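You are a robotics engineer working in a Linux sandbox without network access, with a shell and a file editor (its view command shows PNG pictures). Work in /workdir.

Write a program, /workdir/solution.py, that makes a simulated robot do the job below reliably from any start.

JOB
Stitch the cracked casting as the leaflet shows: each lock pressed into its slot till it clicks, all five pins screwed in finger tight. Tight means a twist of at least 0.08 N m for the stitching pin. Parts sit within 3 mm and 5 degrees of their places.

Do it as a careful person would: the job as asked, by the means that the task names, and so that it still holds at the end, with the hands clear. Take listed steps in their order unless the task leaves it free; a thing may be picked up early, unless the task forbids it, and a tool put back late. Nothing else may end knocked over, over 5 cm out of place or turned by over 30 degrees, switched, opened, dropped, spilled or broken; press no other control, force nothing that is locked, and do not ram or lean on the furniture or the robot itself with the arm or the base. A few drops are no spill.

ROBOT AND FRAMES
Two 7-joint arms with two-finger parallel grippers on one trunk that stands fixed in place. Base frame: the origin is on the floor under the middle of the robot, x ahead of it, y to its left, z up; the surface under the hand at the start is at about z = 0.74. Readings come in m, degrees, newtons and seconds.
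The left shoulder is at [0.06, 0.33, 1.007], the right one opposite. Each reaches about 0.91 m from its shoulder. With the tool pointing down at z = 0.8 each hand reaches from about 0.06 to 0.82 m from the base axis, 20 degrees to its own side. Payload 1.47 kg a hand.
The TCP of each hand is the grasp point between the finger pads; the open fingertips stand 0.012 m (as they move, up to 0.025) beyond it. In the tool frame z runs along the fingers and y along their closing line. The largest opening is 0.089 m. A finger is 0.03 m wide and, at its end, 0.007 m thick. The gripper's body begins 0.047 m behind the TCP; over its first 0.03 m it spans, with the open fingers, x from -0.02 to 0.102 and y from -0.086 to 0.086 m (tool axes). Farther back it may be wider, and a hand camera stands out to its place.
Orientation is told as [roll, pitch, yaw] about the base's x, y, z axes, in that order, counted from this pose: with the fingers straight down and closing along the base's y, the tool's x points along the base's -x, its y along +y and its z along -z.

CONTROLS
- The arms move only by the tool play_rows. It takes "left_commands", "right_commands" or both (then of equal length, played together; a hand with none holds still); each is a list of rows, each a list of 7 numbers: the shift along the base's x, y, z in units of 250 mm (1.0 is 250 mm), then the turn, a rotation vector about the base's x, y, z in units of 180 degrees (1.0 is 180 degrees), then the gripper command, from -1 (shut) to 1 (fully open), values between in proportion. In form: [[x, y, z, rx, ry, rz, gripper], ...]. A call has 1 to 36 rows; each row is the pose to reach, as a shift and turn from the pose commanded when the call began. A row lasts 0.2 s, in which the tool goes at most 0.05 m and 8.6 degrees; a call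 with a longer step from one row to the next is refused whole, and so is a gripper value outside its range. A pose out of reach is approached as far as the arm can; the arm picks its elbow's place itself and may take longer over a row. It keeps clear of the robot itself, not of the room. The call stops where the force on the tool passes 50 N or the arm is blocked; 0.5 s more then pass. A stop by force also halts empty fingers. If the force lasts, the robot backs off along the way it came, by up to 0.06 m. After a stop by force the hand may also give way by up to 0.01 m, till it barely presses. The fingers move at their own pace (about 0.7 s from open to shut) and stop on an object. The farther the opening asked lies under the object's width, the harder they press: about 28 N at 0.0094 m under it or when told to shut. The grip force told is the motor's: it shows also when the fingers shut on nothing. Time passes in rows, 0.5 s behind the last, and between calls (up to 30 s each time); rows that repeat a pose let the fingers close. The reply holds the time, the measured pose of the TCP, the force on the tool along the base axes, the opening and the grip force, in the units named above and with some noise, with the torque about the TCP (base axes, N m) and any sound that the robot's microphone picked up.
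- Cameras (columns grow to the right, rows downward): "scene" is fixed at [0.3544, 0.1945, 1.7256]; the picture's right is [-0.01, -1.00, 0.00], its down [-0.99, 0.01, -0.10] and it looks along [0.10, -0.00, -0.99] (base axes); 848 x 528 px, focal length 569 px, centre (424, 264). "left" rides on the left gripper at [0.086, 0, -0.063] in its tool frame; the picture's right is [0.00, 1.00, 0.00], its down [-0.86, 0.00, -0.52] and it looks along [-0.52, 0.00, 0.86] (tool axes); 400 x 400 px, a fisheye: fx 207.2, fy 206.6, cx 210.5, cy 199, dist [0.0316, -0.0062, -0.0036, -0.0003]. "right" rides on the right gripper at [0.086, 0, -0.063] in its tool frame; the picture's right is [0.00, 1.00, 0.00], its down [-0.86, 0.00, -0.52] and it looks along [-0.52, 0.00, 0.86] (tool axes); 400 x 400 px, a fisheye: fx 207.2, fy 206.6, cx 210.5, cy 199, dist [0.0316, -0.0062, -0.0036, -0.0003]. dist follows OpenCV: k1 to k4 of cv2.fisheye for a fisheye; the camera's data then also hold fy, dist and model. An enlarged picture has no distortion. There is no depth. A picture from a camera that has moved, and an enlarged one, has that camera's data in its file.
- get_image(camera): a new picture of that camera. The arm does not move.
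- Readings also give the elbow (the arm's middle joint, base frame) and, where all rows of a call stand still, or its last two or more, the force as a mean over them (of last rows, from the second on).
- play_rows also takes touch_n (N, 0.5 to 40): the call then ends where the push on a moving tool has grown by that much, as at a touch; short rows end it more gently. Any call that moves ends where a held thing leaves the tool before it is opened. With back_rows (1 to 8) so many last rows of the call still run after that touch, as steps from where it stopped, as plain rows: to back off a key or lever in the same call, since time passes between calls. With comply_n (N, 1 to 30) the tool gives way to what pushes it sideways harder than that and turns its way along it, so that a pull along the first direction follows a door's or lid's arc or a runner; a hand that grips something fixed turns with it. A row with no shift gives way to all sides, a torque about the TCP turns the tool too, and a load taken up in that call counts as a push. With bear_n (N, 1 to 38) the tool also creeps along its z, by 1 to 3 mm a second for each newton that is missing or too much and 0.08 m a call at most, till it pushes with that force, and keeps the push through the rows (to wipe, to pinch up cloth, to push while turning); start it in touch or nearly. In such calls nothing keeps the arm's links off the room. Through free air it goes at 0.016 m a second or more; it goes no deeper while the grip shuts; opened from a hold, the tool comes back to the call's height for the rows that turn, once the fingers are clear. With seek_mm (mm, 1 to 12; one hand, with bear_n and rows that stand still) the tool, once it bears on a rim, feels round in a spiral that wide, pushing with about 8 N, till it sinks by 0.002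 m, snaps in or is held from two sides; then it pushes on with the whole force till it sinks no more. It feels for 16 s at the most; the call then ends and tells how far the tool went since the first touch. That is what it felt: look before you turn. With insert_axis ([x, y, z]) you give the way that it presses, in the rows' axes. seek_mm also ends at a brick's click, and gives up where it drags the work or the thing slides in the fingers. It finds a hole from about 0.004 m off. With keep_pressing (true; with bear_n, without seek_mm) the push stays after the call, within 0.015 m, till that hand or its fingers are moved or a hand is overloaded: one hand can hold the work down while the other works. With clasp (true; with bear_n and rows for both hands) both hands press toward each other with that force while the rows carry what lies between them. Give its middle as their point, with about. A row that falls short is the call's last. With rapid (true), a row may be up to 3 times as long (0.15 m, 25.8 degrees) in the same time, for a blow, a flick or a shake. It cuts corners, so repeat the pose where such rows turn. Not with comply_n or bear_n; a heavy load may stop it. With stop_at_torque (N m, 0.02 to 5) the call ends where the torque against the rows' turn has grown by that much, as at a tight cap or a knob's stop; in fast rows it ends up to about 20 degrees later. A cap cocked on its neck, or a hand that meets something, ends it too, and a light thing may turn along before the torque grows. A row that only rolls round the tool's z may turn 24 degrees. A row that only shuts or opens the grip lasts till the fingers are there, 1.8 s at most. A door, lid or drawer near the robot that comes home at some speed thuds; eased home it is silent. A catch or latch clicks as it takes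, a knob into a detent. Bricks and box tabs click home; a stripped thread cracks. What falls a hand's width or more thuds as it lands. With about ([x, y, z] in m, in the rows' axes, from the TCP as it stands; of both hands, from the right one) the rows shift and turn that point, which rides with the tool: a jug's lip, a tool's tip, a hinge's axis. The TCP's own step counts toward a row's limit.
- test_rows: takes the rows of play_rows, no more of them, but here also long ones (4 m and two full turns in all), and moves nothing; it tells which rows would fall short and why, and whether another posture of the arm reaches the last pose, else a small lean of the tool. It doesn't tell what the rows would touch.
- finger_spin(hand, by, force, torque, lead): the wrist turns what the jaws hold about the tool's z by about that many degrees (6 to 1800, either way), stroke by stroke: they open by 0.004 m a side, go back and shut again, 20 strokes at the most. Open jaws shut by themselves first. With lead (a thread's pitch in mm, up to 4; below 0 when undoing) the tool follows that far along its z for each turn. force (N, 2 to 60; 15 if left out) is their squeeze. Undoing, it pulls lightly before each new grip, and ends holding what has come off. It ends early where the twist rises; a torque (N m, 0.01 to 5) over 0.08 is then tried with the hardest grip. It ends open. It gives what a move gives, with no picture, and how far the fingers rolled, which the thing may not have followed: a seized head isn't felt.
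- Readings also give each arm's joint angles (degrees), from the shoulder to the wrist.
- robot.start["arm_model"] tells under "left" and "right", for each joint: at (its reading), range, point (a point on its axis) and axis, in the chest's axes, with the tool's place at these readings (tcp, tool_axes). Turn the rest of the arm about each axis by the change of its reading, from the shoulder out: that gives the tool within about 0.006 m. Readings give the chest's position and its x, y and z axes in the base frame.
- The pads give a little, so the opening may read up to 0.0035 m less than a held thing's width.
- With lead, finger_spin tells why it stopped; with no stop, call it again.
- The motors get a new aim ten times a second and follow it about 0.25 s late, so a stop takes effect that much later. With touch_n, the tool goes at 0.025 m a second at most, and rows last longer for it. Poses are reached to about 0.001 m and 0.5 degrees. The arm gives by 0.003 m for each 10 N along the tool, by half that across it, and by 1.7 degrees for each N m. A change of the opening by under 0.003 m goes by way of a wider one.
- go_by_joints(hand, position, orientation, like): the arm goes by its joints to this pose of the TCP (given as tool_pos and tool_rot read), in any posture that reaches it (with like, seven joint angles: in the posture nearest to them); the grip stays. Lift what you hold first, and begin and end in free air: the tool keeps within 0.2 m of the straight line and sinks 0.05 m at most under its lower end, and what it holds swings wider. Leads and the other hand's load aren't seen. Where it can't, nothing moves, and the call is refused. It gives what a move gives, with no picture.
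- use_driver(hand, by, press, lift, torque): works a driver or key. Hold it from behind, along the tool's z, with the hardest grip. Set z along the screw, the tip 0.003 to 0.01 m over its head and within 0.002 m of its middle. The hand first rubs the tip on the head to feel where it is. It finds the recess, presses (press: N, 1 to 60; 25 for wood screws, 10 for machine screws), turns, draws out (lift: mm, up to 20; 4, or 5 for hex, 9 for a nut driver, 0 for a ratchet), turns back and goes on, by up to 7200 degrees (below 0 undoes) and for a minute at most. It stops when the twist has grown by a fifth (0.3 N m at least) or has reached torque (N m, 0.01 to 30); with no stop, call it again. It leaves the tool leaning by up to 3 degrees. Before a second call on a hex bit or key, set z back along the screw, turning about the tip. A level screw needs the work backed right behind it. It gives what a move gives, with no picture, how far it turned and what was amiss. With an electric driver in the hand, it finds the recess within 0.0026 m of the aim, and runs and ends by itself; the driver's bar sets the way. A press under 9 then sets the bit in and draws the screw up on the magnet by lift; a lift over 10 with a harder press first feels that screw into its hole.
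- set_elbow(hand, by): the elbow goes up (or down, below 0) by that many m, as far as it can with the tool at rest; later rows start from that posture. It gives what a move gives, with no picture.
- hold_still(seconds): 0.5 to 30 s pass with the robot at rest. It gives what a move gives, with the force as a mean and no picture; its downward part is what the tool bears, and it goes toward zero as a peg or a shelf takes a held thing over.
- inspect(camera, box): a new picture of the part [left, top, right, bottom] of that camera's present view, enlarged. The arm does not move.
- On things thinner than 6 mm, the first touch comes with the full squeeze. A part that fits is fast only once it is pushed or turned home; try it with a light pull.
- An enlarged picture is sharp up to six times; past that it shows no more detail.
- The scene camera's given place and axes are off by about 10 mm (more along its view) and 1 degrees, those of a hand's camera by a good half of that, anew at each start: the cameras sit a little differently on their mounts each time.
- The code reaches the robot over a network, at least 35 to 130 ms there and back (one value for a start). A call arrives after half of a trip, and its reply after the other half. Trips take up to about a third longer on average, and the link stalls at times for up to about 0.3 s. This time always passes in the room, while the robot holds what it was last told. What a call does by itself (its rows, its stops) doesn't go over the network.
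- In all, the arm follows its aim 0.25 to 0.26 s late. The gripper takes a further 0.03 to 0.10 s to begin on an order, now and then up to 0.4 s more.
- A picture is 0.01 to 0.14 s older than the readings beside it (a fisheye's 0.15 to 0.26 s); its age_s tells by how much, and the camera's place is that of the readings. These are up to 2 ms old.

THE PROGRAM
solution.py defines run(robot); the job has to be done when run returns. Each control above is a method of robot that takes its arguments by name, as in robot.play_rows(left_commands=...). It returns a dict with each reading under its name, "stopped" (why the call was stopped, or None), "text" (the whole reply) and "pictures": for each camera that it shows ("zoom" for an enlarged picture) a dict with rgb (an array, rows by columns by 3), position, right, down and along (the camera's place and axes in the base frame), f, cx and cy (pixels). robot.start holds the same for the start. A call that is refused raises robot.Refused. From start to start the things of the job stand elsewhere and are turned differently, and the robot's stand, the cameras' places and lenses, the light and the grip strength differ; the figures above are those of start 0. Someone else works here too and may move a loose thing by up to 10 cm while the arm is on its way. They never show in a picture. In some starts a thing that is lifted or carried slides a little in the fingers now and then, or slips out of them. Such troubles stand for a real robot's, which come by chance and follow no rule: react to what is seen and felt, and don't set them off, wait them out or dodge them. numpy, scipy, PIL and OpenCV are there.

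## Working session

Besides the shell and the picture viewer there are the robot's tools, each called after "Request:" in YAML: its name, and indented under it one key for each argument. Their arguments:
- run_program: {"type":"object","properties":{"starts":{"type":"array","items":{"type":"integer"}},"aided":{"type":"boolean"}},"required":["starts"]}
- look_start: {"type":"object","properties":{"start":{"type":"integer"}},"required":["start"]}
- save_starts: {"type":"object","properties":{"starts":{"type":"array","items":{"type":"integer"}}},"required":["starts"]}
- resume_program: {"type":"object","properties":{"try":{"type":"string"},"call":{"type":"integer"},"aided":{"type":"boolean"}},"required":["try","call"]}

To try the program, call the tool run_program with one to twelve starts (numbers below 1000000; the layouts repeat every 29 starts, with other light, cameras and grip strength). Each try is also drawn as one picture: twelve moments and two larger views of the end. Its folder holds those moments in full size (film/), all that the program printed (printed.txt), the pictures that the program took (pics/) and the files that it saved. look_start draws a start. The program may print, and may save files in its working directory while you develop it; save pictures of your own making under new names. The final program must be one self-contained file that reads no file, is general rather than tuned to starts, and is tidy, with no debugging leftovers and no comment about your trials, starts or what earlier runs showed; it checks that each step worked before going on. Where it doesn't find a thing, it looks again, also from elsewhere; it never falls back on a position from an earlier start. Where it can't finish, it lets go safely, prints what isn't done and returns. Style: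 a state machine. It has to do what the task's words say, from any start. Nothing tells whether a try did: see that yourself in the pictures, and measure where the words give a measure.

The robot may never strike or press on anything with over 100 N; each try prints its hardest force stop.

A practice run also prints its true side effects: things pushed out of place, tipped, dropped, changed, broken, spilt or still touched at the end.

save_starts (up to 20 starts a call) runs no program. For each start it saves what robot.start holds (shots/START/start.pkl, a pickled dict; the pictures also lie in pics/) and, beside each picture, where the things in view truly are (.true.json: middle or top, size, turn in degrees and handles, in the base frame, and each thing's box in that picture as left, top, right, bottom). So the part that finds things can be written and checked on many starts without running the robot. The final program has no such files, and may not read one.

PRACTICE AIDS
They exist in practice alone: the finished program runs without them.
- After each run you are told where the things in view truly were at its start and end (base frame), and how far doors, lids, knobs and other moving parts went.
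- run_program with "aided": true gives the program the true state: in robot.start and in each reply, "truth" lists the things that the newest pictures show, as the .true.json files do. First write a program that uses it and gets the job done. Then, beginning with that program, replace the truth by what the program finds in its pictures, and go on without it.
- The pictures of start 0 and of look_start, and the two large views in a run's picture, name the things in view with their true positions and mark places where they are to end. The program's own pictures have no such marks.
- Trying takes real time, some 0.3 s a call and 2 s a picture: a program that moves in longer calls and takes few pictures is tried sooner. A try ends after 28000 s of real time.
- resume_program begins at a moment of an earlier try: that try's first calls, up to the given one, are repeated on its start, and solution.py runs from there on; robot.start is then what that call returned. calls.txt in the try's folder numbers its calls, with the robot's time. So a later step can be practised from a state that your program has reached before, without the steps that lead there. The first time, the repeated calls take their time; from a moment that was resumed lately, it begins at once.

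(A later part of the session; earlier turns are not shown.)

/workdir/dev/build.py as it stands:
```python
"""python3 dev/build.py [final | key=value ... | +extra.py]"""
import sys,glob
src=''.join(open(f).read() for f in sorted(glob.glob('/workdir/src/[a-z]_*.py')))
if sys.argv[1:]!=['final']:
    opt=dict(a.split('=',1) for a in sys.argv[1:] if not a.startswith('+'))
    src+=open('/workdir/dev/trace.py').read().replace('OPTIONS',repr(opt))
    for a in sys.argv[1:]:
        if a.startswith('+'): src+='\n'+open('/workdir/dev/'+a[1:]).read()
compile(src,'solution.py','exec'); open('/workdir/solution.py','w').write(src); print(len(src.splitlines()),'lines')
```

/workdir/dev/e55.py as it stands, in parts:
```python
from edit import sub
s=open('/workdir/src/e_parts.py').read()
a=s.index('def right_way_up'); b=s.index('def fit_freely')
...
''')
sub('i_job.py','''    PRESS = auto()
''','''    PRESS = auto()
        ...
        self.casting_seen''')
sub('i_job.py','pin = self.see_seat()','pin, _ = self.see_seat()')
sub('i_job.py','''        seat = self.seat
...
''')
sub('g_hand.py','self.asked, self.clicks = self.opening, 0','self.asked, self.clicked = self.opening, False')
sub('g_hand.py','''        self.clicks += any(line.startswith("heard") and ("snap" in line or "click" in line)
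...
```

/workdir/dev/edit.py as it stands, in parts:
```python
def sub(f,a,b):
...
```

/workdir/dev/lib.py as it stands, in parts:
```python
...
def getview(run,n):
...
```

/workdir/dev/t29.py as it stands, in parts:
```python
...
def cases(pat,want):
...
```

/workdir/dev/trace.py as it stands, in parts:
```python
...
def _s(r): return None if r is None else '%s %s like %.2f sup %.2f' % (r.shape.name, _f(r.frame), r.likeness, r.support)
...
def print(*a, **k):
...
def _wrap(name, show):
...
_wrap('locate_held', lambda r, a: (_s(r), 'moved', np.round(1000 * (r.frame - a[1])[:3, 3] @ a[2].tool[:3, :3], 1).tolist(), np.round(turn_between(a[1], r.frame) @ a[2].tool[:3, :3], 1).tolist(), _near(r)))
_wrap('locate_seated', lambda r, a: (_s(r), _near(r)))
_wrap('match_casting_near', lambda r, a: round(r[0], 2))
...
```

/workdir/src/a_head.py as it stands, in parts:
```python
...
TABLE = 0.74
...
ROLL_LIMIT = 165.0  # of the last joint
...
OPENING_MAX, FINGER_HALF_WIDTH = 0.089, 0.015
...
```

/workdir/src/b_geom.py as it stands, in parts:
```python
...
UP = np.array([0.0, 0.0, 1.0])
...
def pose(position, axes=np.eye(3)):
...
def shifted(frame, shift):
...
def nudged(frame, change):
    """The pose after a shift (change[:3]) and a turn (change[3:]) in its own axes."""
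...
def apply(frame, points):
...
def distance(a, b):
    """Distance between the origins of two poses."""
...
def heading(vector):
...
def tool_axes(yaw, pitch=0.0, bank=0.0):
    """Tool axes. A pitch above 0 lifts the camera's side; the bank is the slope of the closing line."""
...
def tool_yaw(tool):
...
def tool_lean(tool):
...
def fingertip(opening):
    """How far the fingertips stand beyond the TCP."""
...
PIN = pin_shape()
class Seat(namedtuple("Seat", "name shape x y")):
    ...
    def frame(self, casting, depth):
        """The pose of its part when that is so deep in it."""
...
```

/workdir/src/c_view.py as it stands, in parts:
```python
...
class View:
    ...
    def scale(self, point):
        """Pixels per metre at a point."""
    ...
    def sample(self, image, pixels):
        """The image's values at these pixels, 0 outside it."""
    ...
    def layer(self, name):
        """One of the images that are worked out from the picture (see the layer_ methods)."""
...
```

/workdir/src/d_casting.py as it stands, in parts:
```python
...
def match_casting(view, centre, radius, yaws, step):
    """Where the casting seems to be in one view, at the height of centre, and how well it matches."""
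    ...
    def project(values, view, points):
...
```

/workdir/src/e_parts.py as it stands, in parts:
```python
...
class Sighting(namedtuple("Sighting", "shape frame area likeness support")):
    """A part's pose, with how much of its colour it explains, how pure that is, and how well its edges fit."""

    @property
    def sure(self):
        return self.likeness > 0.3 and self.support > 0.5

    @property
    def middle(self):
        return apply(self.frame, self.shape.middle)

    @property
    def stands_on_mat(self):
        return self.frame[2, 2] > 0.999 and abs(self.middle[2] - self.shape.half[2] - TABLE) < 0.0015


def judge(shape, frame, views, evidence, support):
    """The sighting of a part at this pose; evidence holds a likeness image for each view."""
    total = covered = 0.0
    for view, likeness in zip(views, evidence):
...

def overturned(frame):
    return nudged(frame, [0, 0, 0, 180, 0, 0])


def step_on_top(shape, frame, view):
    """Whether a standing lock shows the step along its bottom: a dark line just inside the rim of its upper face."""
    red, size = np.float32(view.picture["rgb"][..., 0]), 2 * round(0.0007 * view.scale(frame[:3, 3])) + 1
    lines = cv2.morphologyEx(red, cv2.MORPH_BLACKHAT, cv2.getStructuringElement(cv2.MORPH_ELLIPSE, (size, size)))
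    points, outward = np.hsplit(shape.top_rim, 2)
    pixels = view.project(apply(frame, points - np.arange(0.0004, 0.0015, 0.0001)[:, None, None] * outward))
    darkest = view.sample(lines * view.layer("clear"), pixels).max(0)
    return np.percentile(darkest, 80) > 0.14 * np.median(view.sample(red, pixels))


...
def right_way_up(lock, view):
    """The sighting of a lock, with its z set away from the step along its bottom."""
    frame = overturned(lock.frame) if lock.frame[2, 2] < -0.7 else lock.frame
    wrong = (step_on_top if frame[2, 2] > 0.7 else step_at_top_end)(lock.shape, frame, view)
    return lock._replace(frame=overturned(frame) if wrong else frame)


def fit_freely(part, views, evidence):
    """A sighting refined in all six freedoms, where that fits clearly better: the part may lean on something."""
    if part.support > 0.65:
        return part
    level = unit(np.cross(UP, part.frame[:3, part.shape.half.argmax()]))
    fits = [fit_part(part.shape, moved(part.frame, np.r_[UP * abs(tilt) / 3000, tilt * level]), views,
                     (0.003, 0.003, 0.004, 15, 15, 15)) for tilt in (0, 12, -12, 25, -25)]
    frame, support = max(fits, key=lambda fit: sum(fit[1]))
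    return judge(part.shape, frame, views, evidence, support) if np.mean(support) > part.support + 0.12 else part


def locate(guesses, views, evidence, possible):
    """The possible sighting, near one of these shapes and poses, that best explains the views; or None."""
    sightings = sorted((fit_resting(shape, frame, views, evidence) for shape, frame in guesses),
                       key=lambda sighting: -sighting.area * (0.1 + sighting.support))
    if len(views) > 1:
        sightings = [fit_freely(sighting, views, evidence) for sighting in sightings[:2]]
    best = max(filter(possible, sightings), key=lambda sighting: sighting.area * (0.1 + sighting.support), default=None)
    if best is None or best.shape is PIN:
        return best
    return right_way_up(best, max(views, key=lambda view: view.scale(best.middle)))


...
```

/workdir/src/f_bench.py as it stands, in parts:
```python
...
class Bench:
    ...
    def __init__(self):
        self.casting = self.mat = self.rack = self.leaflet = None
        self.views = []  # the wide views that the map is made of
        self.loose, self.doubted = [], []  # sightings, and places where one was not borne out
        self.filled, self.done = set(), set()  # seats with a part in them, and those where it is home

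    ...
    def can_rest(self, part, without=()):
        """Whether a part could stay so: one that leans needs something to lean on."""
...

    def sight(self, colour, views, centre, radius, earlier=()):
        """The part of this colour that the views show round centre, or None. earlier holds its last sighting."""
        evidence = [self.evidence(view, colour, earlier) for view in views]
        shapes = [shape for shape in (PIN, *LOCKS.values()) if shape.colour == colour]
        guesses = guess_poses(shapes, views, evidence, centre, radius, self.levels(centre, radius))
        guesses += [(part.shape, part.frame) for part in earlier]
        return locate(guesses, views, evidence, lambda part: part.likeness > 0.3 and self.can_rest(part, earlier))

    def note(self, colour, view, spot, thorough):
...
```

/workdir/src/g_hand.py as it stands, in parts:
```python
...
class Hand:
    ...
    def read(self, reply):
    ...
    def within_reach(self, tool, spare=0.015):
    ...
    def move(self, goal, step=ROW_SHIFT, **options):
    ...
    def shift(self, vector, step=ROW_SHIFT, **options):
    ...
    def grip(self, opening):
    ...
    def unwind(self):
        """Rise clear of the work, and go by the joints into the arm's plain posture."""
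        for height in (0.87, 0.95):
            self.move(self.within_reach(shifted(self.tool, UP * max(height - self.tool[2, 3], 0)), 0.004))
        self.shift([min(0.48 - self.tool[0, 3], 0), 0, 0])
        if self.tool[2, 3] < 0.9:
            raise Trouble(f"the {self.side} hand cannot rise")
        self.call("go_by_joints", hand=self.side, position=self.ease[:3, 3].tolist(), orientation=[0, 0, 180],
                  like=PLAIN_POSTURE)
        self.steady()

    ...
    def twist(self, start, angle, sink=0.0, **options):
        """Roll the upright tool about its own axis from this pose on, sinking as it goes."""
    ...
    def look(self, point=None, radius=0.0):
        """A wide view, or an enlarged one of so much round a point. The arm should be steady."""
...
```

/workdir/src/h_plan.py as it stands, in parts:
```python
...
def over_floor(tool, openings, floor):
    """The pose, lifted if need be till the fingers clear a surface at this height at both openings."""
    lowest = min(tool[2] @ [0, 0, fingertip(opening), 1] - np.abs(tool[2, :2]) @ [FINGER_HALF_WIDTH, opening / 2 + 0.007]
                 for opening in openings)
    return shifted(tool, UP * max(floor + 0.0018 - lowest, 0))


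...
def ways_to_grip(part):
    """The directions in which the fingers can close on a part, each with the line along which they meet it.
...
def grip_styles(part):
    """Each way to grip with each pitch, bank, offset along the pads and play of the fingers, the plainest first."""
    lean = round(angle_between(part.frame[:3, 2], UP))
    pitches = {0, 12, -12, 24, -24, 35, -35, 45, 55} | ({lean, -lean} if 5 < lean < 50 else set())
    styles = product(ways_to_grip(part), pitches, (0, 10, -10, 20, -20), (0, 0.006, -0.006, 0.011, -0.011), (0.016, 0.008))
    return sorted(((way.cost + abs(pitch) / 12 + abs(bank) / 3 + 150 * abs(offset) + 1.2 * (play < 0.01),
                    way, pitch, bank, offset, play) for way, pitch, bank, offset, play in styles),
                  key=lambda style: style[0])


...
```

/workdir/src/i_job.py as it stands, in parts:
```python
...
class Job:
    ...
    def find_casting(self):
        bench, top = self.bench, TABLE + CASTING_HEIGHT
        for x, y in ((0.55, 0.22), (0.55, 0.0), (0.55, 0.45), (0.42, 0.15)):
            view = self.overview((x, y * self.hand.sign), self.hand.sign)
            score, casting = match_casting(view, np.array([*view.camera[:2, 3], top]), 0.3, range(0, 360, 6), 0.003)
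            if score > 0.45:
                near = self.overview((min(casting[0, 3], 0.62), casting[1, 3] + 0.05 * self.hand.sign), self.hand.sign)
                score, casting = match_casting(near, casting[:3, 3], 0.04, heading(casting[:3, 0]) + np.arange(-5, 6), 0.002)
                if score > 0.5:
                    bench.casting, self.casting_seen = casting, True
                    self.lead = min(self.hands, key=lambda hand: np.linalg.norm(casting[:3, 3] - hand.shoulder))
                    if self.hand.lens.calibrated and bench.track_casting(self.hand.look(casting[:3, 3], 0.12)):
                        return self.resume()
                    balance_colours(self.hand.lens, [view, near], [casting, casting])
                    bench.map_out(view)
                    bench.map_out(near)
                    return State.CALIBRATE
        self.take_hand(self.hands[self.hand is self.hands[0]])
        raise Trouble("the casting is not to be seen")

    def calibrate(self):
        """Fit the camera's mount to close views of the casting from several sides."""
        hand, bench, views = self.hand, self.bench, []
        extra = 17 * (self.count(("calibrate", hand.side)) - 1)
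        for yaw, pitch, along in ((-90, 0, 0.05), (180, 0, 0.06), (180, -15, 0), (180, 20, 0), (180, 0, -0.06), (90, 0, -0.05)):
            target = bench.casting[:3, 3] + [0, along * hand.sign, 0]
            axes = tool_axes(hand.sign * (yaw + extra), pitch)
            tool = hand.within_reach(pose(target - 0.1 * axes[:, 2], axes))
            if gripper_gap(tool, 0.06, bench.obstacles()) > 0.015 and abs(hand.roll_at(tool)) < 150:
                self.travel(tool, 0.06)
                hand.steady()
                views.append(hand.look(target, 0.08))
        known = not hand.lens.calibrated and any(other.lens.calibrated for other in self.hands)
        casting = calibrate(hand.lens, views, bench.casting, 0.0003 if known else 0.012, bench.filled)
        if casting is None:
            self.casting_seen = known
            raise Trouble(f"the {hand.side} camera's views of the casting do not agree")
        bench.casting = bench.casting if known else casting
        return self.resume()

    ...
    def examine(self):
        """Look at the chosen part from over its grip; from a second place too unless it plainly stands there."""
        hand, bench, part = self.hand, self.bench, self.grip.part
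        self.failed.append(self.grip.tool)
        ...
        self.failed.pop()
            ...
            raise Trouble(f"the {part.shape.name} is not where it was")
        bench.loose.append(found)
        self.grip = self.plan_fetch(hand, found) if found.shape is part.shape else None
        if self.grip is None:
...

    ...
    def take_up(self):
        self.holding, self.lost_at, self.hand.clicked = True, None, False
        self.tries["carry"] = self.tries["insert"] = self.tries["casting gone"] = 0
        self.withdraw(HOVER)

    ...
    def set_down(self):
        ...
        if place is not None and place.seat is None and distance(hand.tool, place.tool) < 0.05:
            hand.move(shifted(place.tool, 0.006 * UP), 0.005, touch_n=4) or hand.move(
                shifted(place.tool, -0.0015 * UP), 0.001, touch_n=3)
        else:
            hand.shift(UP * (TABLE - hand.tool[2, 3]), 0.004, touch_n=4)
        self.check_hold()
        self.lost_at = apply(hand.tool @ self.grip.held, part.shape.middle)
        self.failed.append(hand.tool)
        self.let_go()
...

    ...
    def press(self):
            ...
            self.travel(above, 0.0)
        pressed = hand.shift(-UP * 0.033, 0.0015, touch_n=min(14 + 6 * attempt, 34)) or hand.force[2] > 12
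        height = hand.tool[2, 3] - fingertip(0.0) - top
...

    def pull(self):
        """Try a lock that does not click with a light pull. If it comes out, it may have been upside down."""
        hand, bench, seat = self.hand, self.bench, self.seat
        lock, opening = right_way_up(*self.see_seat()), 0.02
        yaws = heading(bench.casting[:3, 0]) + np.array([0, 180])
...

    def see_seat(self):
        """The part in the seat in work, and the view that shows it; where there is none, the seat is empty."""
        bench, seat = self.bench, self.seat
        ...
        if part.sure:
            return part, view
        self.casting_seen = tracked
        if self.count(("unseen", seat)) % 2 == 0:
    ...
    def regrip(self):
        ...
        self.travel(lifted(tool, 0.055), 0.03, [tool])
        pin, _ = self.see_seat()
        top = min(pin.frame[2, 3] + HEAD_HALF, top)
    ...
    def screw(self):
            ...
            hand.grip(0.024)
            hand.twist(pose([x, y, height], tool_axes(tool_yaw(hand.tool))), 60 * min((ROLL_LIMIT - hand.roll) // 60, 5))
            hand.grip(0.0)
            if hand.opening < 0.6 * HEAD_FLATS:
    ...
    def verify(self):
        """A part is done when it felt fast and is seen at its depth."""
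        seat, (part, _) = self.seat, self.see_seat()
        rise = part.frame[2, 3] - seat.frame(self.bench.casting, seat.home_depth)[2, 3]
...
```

```bash
cd /workdir; python3 dev/brief.py '01[56]*' | grep -E "####|tilt|slipped" | cut -c1-330 | head -90
```

```text
##### 015_start0
  80 c65 l [l long c1.8 p0 b0] <<CARRY: the long lock has slipped out>> RECOVER SEARCH
 142 c107 l [l long tilt90.0 c35.8 p0 b0] held(0.95|-0.1 0.1 0.0|-0.0 0.5 0.1) SET_DOWN SEARCH
 202 c135 l [l long tilt-90.0 c25.5 p55 b-0] held(0.70|-7.1 -0.3 6.6|-0.1 -0.9 -0.1) SET_DOWN SEARCH
##### 015_start10
##### 015_start14
 148 c114 l [l medium c1.5 p0 b0] held(0.69|-0.0 0.0 0.0|-0.0 -0.2 -0.2) <<INSERT: the medium lock has slipped out>> RECOVER SEARCH
 248 c193 l [l short c2.0 p0 b0] <<PICK: the short lock has slipped out>> RECOVER SEARCH
##### 015_start2
##### 015_start26
##### 015_start6
##### 015_start7
##### 015_start9
##### 016_start11
 363 c263 l [l medium c7.0 p0 b0] <<PICK: the medium lock has slipped out>> RECOVER SEARCH
##### 016_start12
##### 016_start13
##### 016_start15
##### 016_start16
 278 c185 l [l short c4.6 p12 b0] <<PICK: the short lock has slipped out>> RECOVER SEARCH
 298 c199 l [l short c5.0 p12 b0] thud <<CARRY: the short lock has slipped out>> RECOVER SEARCH
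##### 016_start17
  93 c72 l [l long c1.7 p0 b0] <<CARRY: the long lock has slipped out>> RECOVER SEARCH
##### 016_start20
##### 016_start21
##### 016_start28
  80 c67 l [l long c1.6 p0 b0] <<CARRY: the long lock has slipped out>> RECOVER SEARCH
 108 c84 l [l long c1.6 p0 b0] <<CARRY: the long lock has slipped out>> RECOVER SEARCH
 506 c325 l [l pin c4.1 p0 b0] <<PICK: the pin has slipped out>> RECOVER SEARCH
 948 c535 r [l pin tilt90.0 c12.6 p45 b-0] held(0.54|-0.1 0.0 -0.1|-0.4 -0.0 -0.4) held(0.57|0.1 0.0 0.2|-0.6 -0.1 -0.6) held(0.60|0.3 -0.0 0.3|-4.7 -0.0 -4.8)
##### 016_start4
##### 016_start8
  78 c64 l [l long c2.5 p0 b0] <<CARRY: the long lock has slipped out>> RECOVER SEARCH
##### 016_start9
```

```bash
cd /workdir; cat dev/t29.py; cat dev/lib.py; cat dev/edit.py; cat dev/x3.py
```

```text
from lib import *
import glob,re,sys
def step_sign(shape,F,view):
    red=np.float32(view.picture['rgb'][...,0]); size=2*round(0.0007*view.scale(F[:3,3]))+1
    lines=cv2.morphologyEx(red,cv2.MORPH_BLACKHAT,cv2.getStructuringElement(cv2.MORPH_ELLIPSE,(size,size)))
    rim=shape.top_rim
    px=view.project(apply(F,rim[:,None,:3]-np.arange(0.0004,0.0015,0.0001)[:,None]*rim[:,None,3:]))
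    d=(view.sample(lines*view.layer('clear'),px)/(np.median(view.sample(red,px))+1)).max(1)
    return np.percentile(d,[60,80,90]),view.scale(F[:3,3])/1000
def cases(pat,want):
  for f in sorted(glob.glob('/workdir/runs/%s/log.txt'%pat)):
    run=f.split('/')[-2]; st=None
    for l in open(f):
        m=re.search(r'look (\d+) call',l)
        if m: n=int(m[1])
        m=re.search(r'== (\w+)',l)
        if m: st=m[1]
        m=re.search(r"locate \('([\w ]+ lock) \((\S+) (\S+) (\S+)\|(\S+) (\S+) (\S+)\) like (\S+) sup (\S+)', 'TRUE.*yaw (\S+) tilt (\d+)",l)
        if m and want(int(m[11])) and float(m[9])>0.45:
            shape={s.name:s for s in LOCKS.values()}[m[1]]
            F=pose([float(m[i]) for i in (2,3,4)],Rotation.from_euler('xyz',[float(m[i]) for i in (5,6,7)],degrees=True).as_matrix())
            yield run,n,st,shape,F,float(m[10])
if __name__=='__main__':
    ims=[]
    for run,n,st,shape,F,_ in cases('018*',lambda t:t>170):
        if abs(F[2,2])<0.9: continue
        if F[2,2]<0: F=overturned(F)
        v=getview(run,n); d,sc=step_sign(shape,F,v)
        if run.endswith(('18','22')) and len(ims)<12 or d[1]<0.14 and run.endswith('15') and len(ims)<4:
            pts=apply(F,level_grid(np.array([0,0,0.008]),0.042,0.00016)[200:330])
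            im=np.dstack([v.sample(np.float32(v.picture['rgb'][...,i]),v.project(pts)) for i in range(3)]).astype(np.uint8).copy()
            for p in shape.top_rim[::2]: im[int(round(p[1]/0.00016))+62,int(round(p[0]/0.00016))+262]=(0,255,0)
            cv2.putText(im,'%s %d %s %.2f'%(run[4:],n,st,d[1]),(3,14),0,0.45,(255,255,0),1); ims.append(im)
        print(run[9:],n,st[0],'%.2f %.1f'%(d[1],sc),end=' | ')
    save('a',ims,2,1)
import glob,pickle,sys,os,time
SRC='/workdir/src/'
exec(''.join(open(f).read() for f in sorted(glob.glob(SRC+'[a-z]_*.py'))))
np.set_printoptions(precision=4,suppress=True,linewidth=200)
def toolpose(read,h): return pose(read[h+'_tool_pos'],Rotation.from_euler('xyz',read[h+'_tool_rot'],degrees=True).as_matrix()@TOOL_DOWN)
def load(pattern): return [pickle.load(open(f,'rb')) for f in sorted(glob.glob(pattern))]
def save(name,ims,cols=4,scale=1):
    ims=[cv2.resize(np.ascontiguousarray(i if i.ndim==3 else np.dstack([i]*3)).astype(np.uint8),None,fx=scale,fy=scale,interpolation=cv2.INTER_AREA if scale<1 else cv2.INTER_CUBIC) for i in ims]
    h=max(i.shape[0] for i in ims);w=max(i.shape[1] for i in ims);W=np.zeros((h*((len(ims)+cols-1)//cols),w*min(cols,len(ims)),3),np.uint8)
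    for k,i in enumerate(ims): W[(k//cols)*h:(k//cols)*h+i.shape[0],(k%cols)*w:(k%cols)*w+i.shape[1]]=i
    cv2.imwrite('/workdir/v/'+name+'.png',W[...,::-1])
def draw(view,items,z=1,text=None,mask=True):
    im=cv2.resize(np.array(view.picture['rgb']),None,fx=z,fy=z,interpolation=cv2.INTER_CUBIC)
    if mask:
        c,_=cv2.findContours(cv2.resize(view.layer('clear').astype(np.uint8),None,fx=z,fy=z),cv2.RETR_LIST,cv2.CHAIN_APPROX_NONE); cv2.drawContours(im,c,-1,(0,160,255),1)
    for P in items:
        for u in view.project(P) if len(P) else []:
            u=((u+.5)*z-.5).round().astype(int)
            if 0<=u[0]<im.shape[1] and 0<=u[1]<im.shape[0]: im[u[1],u[0]]=(0,255,0)
    if text: cv2.putText(im,text,(3,14),0,0.45,(255,255,0),1)
    return im
def getview(run,n):
    d=pickle.load(open(glob.glob('/workdir/runs/%s/v%03d.pkl'%(run,n))[0],'rb')); pic=d['pic']; pic['rgb']=cv2.imdecode(pic['rgb'],1)
    lens=Lens.__new__(Lens); lens.__dict__.update(d['lens']); v=View(pic,lens,d['tool'],d['opening']); v.d=d; return v
def fs(F): return '(%.4f %.4f %.4f|%s)' % (*F[:3, 3], ' '.join('%.1f' % v for v in Rotation.from_matrix(F[:3, :3]).as_euler('xyz', degrees=True)))
def ss(r): return None if r is None else '%s %s like %.2f sup %.2f' % (r.shape.name, fs(r.frame), r.likeness, r.support)
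def getbench(run,pattern):
    d=pickle.load(open(sorted(glob.glob('/workdir/runs/%s/b%s*.pkl'%(run,pattern)))[0],'rb')); b=Bench(); shapes={s.name:s for s in (PIN,*LOCKS.values())}
    b.casting,b.leaflet=d['casting'],d['leaflet']; b.mat=d['mat'] and Box(*d['mat']); b.rack=d['rack'] and Box(*d['rack'])
    b.loose=[Sighting(shapes[n],f,1,1,1) for n,f in d['loose']]; b.filled={SEATS[i] for i in d['filled']}; b.done={SEATS[i] for i in d['done']}; return b
def over(v,r,z=1,text=None): return draw(v,[] if r is None else [apply(r.frame,silhouette(v,r.shape,r.frame).points)],z,text,mask=False)
def sub(f,a,b):
    f='/workdir/src/'+f if '/' not in f else f
    s=open(f).read(); assert s.count(a)==1,(f,a,s.count(a)); open(f,'w').write(s.replace(a,b))
_rwu=right_way_up; _FLAG=[None]
def right_way_up(lock,view):
    r=_rwu(lock,view)
    return r._replace(frame=overturned(r.frame)) if lock.shape is _FLAG[0] else r
_pull=Job.pull
def _xpull(self):
    _FLAG[0]=None; return _pull(self)
Job.pull=_xpull
def run(robot):
    global _K
    y=robot.start['truth'][0]['centre'][0] if robot.start.get('truth') else 0
    _K=int(round(y*1000))%3; _FLAG[0]=LOCKS[(7,5,3)[_K]]; print('flip',_FLAG[0].name)
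    Job(robot).run()
```

```bash
cd /workdir/dev; cat > t30.py <<'E'
from t29 import *
def metric(shape,F,view,ch):
    rgb=np.float32(view.picture['rgb'])
    red=rgb[...,ch] if ch<3 else rgb.mean(2); size=2*round(0.0007*view.scale(F[:3,3]))+1
    red=cv2.GaussianBlur(red,(0,0),0.6)
    lines=cv2.morphologyEx(red,cv2.MORPH_BLACKHAT,cv2.getStructuringElement(cv2.MORPH_ELLIPSE,(size,size)))
    rim=shape.top_rim
    px=view.project(apply(F,rim[:,None,:3]-np.arange(0.0004,0.0015,0.0001)[:,None]*rim[:,None,3:]))
    d=(view.sample(lines*view.layer('clear'),px)/(np.median(view.sample(red,px))+1)).max(1)
    return np.percentile(d,80)
for name,pat,want in (('down','01[68]*',lambda t:t>170),('up','01[56]*',lambda t:t<5)):
    R=[]
    for run,n,st,shape,F,_ in cases(pat,want):
        if abs(F[2,2])<0.9 or st!='EXAMINE': continue
        if F[2,2]<0: F=overturned(F)
        v=getview(run,n)
        R.append([len(shape.pieces)-1,v.scale(F[:3,3])/1000,tool_lean(v.tool)]+[metric(shape,F,v,c) for c in range(4)])
    R=np.array(R)
    for k in (7,5,3):
        S=R[R[:,0]==k]
        if len(S): print(name,k,len(S),'scale',np.round(np.median(S[:,1]),1),*[np.percentile(S[:,3+c],[0,10,50,90,100]).round(3) for c in range(4)],sep='\n  ')
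E
python3 t30.py
```

```text
down
  7
  54
  scale
  2.7
  [0.001 0.001 0.002 0.042 0.143]
  [0.002 0.003 0.005 0.095 0.196]
  [0.025 0.036 0.113 0.3   0.421]
  [0.003 0.006 0.011 0.114 0.225]
down
  5
  2
  scale
  2.6
  [0.063 0.063 0.064 0.064 0.064]
  [0.062 0.065 0.077 0.089 0.092]
  [0.139 0.155 0.221 0.287 0.303]
  [0.082 0.085 0.096 0.106 0.109]
down
  3
  4
  scale
  4.6
  [0.114 0.126 0.177 0.307 0.352]
  [0.137 0.147 0.206 0.354 0.4  ]
  [0.249 0.253 0.373 0.672 0.753]
  [0.157 0.166 0.225 0.38  0.43 ]
up
  7
  47
  scale
  3.0
  [0.    0.002 0.005 0.015 0.022]
  [0.    0.003 0.009 0.017 0.029]
  [0.01  0.019 0.03  0.044 0.061]
  [0.002 0.005 0.012 0.022 0.032]
up
  5
  40
  scale
  3.7
  [0.001 0.003 0.006 0.015 0.026]
  [0.001 0.004 0.01  0.023 0.031]
  [0.02  0.023 0.031 0.046 0.05 ]
  [0.003 0.007 0.013 0.024 0.033]
up
  3
  42
  scale
  4.8
  [0.002 0.003 0.006 0.013 0.032]
  [0.002 0.003 0.009 0.018 0.034]
  [0.009 0.018 0.027 0.037 0.069]
  [0.003 0.004 0.012 0.02  0.039]
```

```bash
cd /workdir/dev; cat > e56.py <<'E'
from edit import sub
sub('e_parts.py','''    red, size = np.float32(view.picture["rgb"][..., 0]), 2 * round(0.0007 * view.scale(frame[:3, 3])) + 1
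    lines = cv2.morphologyEx(red, cv2.MORPH_BLACKHAT, cv2.getStructuringElement(cv2.MORPH_ELLIPSE, (size, size)))
''','''    blue = cv2.GaussianBlur(np.float32(view.picture["rgb"][..., 2]), (0, 0), 0.6)  # the last colour to glare
    size = 2 * round(0.0007 * view.scale(frame[:3, 3])) + 1
    lines = cv2.morphologyEx(blue, cv2.MORPH_BLACKHAT, cv2.getStructuringElement(cv2.MORPH_ELLIPSE, (size, size)))
''')
sub('e_parts.py','> 0.14 * np.median(view.sample(red, pixels))','> 0.12 * np.median(view.sample(blue, pixels))')
sub('e_parts.py','''    best = max(filter(possible, sightings), key=lambda sighting: sighting.area * (0.1 + sighting.support), default=None)
    if best is None or best.shape is PIN:
        return best
    return right_way_up(best, max(views, key=lambda view: view.scale(best.middle)))
''','''    return max(filter(possible, sightings), key=lambda sighting: sighting.merit, default=None)
''')
sub('e_parts.py','''key=lambda sighting: -sighting.area * (0.1 + sighting.support))''','''key=lambda sighting: -sighting.merit)''')
sub('e_parts.py','''    @property
    def middle(self):''','''    @property
    def merit(self):
        return self.area * (0.1 + self.support)

    @property
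    def middle(self):''')
sub('e_parts.py','''        return self.frame[2, 2] > 0.999 and abs(self.middle[2] - self.shape.half[2] - TABLE) < 0.0015
''','''        return self.frame[2, 2] > 0.999 and abs(self.middle[2] - self.shape.half[2] - TABLE) < 0.0015

    def topped(self, direction):
        """This sighting of a lock, turned over if its top does not point that way: the outline is the same."""
        return self if self.frame[:3, 2] @ direction > 0 else self._replace(frame=nudged(self.frame, [0, 0, 0, 180, 0, 0]))
''')
sub('e_parts.py','''def overturned(frame):
    return nudged(frame, [0, 0, 0, 180, 0, 0])


''','')
sub('e_parts.py','''    frame = overturned(lock.frame) if lock.frame[2, 2] < -0.7 else lock.frame
    wrong = (step_on_top if frame[2, 2] > 0.7 else step_at_top_end)(lock.shape, frame, view)
    return lock._replace(frame=overturned(frame) if wrong else frame)
''','''    frame = lock.topped(UP).frame
    wrong = (step_on_top if frame[2, 2] > 0.7 else step_at_top_end)(lock.shape, frame, view)
    return lock.topped(-frame[:3, 2] if wrong else frame[:3, 2])
''')
sub('f_bench.py','''        self.filled, self.done = set(), set()''','''        self.told = None  # the pose of a loose lock whose way up is known
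        self.filled, self.done = set(), set()''')
sub('f_bench.py','''    def sight(self, colour''','''    def knows_way_up(self, part):
        return (part.shape is not PIN and self.told is not None and distance(part.frame, self.told) < 0.015
                and abs(part.frame[:3, 2] @ self.told[:3, 2]) > 0.8)

    def sight(self, colour''')
sub('f_bench.py','''        return locate(guesses, views, evidence, lambda part: part.likeness > 0.3 and self.can_rest(part, earlier))
''','''        found = locate(guesses, views, evidence, lambda part: part.likeness > 0.3 and self.can_rest(part, earlier))
        return found.topped(self.told[:3, 2]) if found is not None and self.knows_way_up(found) else found
''')
sub('i_job.py','''        bench.loose.append(found)
        self.grip = self.plan_fetch''','''        if found.shape is not PIN and not bench.knows_way_up(found):
            found = right_way_up(found, hand.look(found.middle, 0.04))
            bench.told = found.frame
        bench.loose.append(found)
        self.grip = self.plan_fetch''')
sub('i_job.py','''        self.holding, self.lost_at, self.hand.clicked = True, None, False
''','''        self.holding, self.hand.clicked = True, False
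        self.lost_at = self.bench.told = None
''')
sub('i_job.py','''            hand.move(shifted(place.tool, 0.006 * UP), 0.005, touch_n=4) or hand.move(
                shifted(place.tool, -0.0015 * UP), 0.001, touch_n=3)
''','''            if not hand.move(shifted(place.tool, 0.006 * UP), 0.005, touch_n=4):
                hand.move(shifted(place.tool, -0.0015 * UP), 0.001, touch_n=3)
''')
sub('i_job.py','''        self.lost_at = apply(hand.tool @ self.grip.held, part.shape.middle)
''','''        self.bench.told = hand.tool @ self.grip.held
        self.lost_at = apply(self.bench.told, part.shape.middle)
''')
sub('i_job.py','min(14 + 6 * attempt, 34)','min(14 + 6 * attempt, 30)')
sub('i_job.py','''If it comes out, it may have been upside down."""''','''If it comes out, it was upside down."""''')
sub('i_job.py','lock, opening = right_way_up(*self.see_seat()), 0.02','lock, opening = self.see_seat().topped(-UP), 0.02')
sub('i_job.py','''"""The part in the seat in work, and the view that shows it; where''','''"""The part in the seat in work; where''')
sub('i_job.py','            return part, view\n','            return part\n')
sub('i_job.py','pin, _ = self.see_seat()','pin = self.see_seat()')
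sub('i_job.py','seat, (part, _) = self.seat, self.see_seat()','seat, part = self.seat, self.see_seat()')
sub('g_hand.py','''        self.shift([min(0.48''','''        if 0.82 < self.tool[2, 3] < 0.9:  # the wrist is at its ends: straighten it
            axes = tool_axes(tool_yaw(self.tool) - math.copysign(20, self.roll))
            self.move(self.within_reach(pose([*self.tool[:2, 3], 0.95], axes)))
        self.shift([min(0.48''')
sub('/workdir/dev/trace.py',"_wrap('locate_seated'","""def _stepm(lock, view):
    F = lock.topped(UP).frame; red = cv2.GaussianBlur(np.float32(view.picture['rgb'][..., 2]), (0, 0), 0.6); size = 2 * round(0.0007 * view.scale(F[:3, 3])) + 1
    lines = cv2.morphologyEx(red, cv2.MORPH_BLACKHAT, cv2.getStructuringElement(cv2.MORPH_ELLIPSE, (size, size))); rim = lock.shape.top_rim
    px = view.project(apply(F, rim[:, None, :3] - np.arange(0.0004, 0.0015, 0.0001)[:, None] * rim[:, None, 3:]))
    return 'stepm %.3f' % np.percentile((view.sample(lines * view.layer('clear'), px) / (np.median(view.sample(red, px)) + 1)).max(1), 80)
_wrap('right_way_up', lambda r, a: (_s(r), _stepm(*a)))
_wrap('locate_seated'""")
E
python3 e56.py; cd ..; awk 'length>120{print FILENAME": "FNR": "length}' src/*.py; python3 -m pyflakes --version; python3 -m pylint --version; python3 -m flake8 --version; python3 -m pycodestyle --version
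```

```text
src/e_parts.py: 26: 123
src/h_plan.py: 35: 121
src/h_plan.py: 117: 123
src/i_job.py: 157: 125
src/i_job.py: 174: 128
src/i_job.py: 508: 121
python3.13: No module named pyflakes
python3.13: No module named pylint
python3.13: No module named flake8
python3.13: No module named pycodestyle
```

```bash
cd /workdir/dev; cat > e57.py <<'E'
from edit import sub
sub('e_parts.py','''        return self if self.frame[:3, 2] @ direction > 0 else self._replace(frame=nudged(self.frame, [0, 0, 0, 180, 0, 0]))
''','''        over = nudged(self.frame, [0, 0, 0, 180, 0, 0])
        return self if self.frame[:3, 2] @ direction > 0 else self._replace(frame=over)
''')
sub('h_plan.py','''    lowest = min(tool[2] @ [0, 0, fingertip(opening), 1] - np.abs(tool[2, :2]) @ [FINGER_HALF_WIDTH, opening / 2 + 0.007]
                 for opening in openings)
''','''    lowest = min(tool[2] @ [0, 0, fingertip(width), 1] - np.abs(tool[2, :2]) @ [FINGER_HALF_WIDTH, width / 2 + 0.007]
                 for width in openings)
''')
sub('h_plan.py','''    styles = product(ways_to_grip(part), pitches, (0, 10, -10, 20, -20), (0, 0.006, -0.006, 0.011, -0.011), (0.016, 0.008))
''','''    banks, offsets = (0, 10, -10, 20, -20), (0, 0.006, -0.006, 0.011, -0.011)
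    styles = product(ways_to_grip(part), pitches, banks, offsets, (0.016, 0.008))
''')
sub('i_job.py','''                score, casting = match_casting(near, casting[:3, 3], 0.04, heading(casting[:3, 0]) + np.arange(-5, 6), 0.002)
''','''                yaws = heading(casting[:3, 0]) + np.arange(-5, 6)
                score, casting = match_casting(near, casting[:3, 3], 0.04, yaws, 0.002)
''')
sub('i_job.py','''        for yaw, pitch, along in ((-90, 0, 0.05), (180, 0, 0.06), (180, -15, 0), (180, 20, 0), (180, 0, -0.06), (90, 0, -0.05)):
''','''        for yaw, pitch, along in ((-90, 0, 0.05), (180, 0, 0.06), (180, -15, 0),
                                  (180, 20, 0), (180, 0, -0.06), (90, 0, -0.05)):
''')
sub('i_job.py','''            hand.twist(pose([x, y, height], tool_axes(tool_yaw(hand.tool))), 60 * min((ROLL_LIMIT - hand.roll) // 60, 5))
''','''            flats = min((ROLL_LIMIT - hand.roll) // 60, 5)
            hand.twist(pose([x, y, height], tool_axes(tool_yaw(hand.tool))), 60 * flats)
''')
E
python3 e57.py; cat > lint.py <<'E'
import ast,glob,re,collections,builtins
src=''.join(open(f).read() for f in sorted(glob.glob('/workdir/src/[a-z]_*.py')))
T=ast.parse(src)
for i,l in enumerate(src.split('\n')):
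    if len(l)>120 or l!=l.rstrip(): print('line',i+1,len(l))
words=collections.Counter(re.findall(r'\w+',re.sub(r'#.*','',src)))
for n in ast.walk(T):
    if isinstance(n,(ast.FunctionDef,ast.ClassDef)) and words[n.name]<2 and not n.name.startswith(('layer_','__')) and words[n.name.upper()]==0: print('unused def',n.name)
    if isinstance(n,ast.FunctionDef) and n.name.startswith('layer_') and n.name[6:] not in re.findall(r'"(\w+)"',src): print('layer?',n.name)
    if isinstance(n,ast.alias) and words[(n.asname or n.name)]<2: print('unused import',n.name)
    if isinstance(n,ast.FunctionDef):
        st={x.id for x in ast.walk(n) if isinstance(x,ast.Name) and isinstance(x.ctx,ast.Store)}|{a.arg for a in n.args.args}
        ld={x.id for x in ast.walk(n) if isinstance(x,ast.Name) and isinstance(x.ctx,ast.Load)}
        if st-ld-{'_','self'}: print('unused local',n.name,st-ld-{'_','self'})
for n in T.body:
    if isinstance(n,ast.Assign):
        for x in ast.walk(n.targets[0]):
            if isinstance(x,ast.Name) and words[x.id]<2: print('unused const',x.id)
for a in {x.attr for x in ast.walk(T) if isinstance(x,ast.Attribute) and isinstance(x.ctx,ast.Store)}-{x.attr for x in ast.walk(T) if isinstance(x,ast.Attribute) and isinstance(x.ctx,ast.Load)}: print('unused attr',a)
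known={x.id for x in ast.walk(T) if isinstance(x,ast.Name) and isinstance(x.ctx,ast.Store)}|{x.arg for x in ast.walk(T) if isinstance(x,ast.arg)}|{x.name for x in ast.walk(T) if isinstance(x,(ast.FunctionDef,ast.ClassDef,ast.ExceptHandler))}|{(x.asname or x.name) for x in ast.walk(T) if isinstance(x,ast.alias)}|set(dir(builtins))
print('undefined',{x.id for x in ast.walk(T) if isinstance(x,ast.Name)}-known)
E
python3 lint.py; cd ..; python3 dev/build.py
```

```text
layer? layer_gold_edge
layer? layer_steel_edge
undefined set()
2103 lines
```

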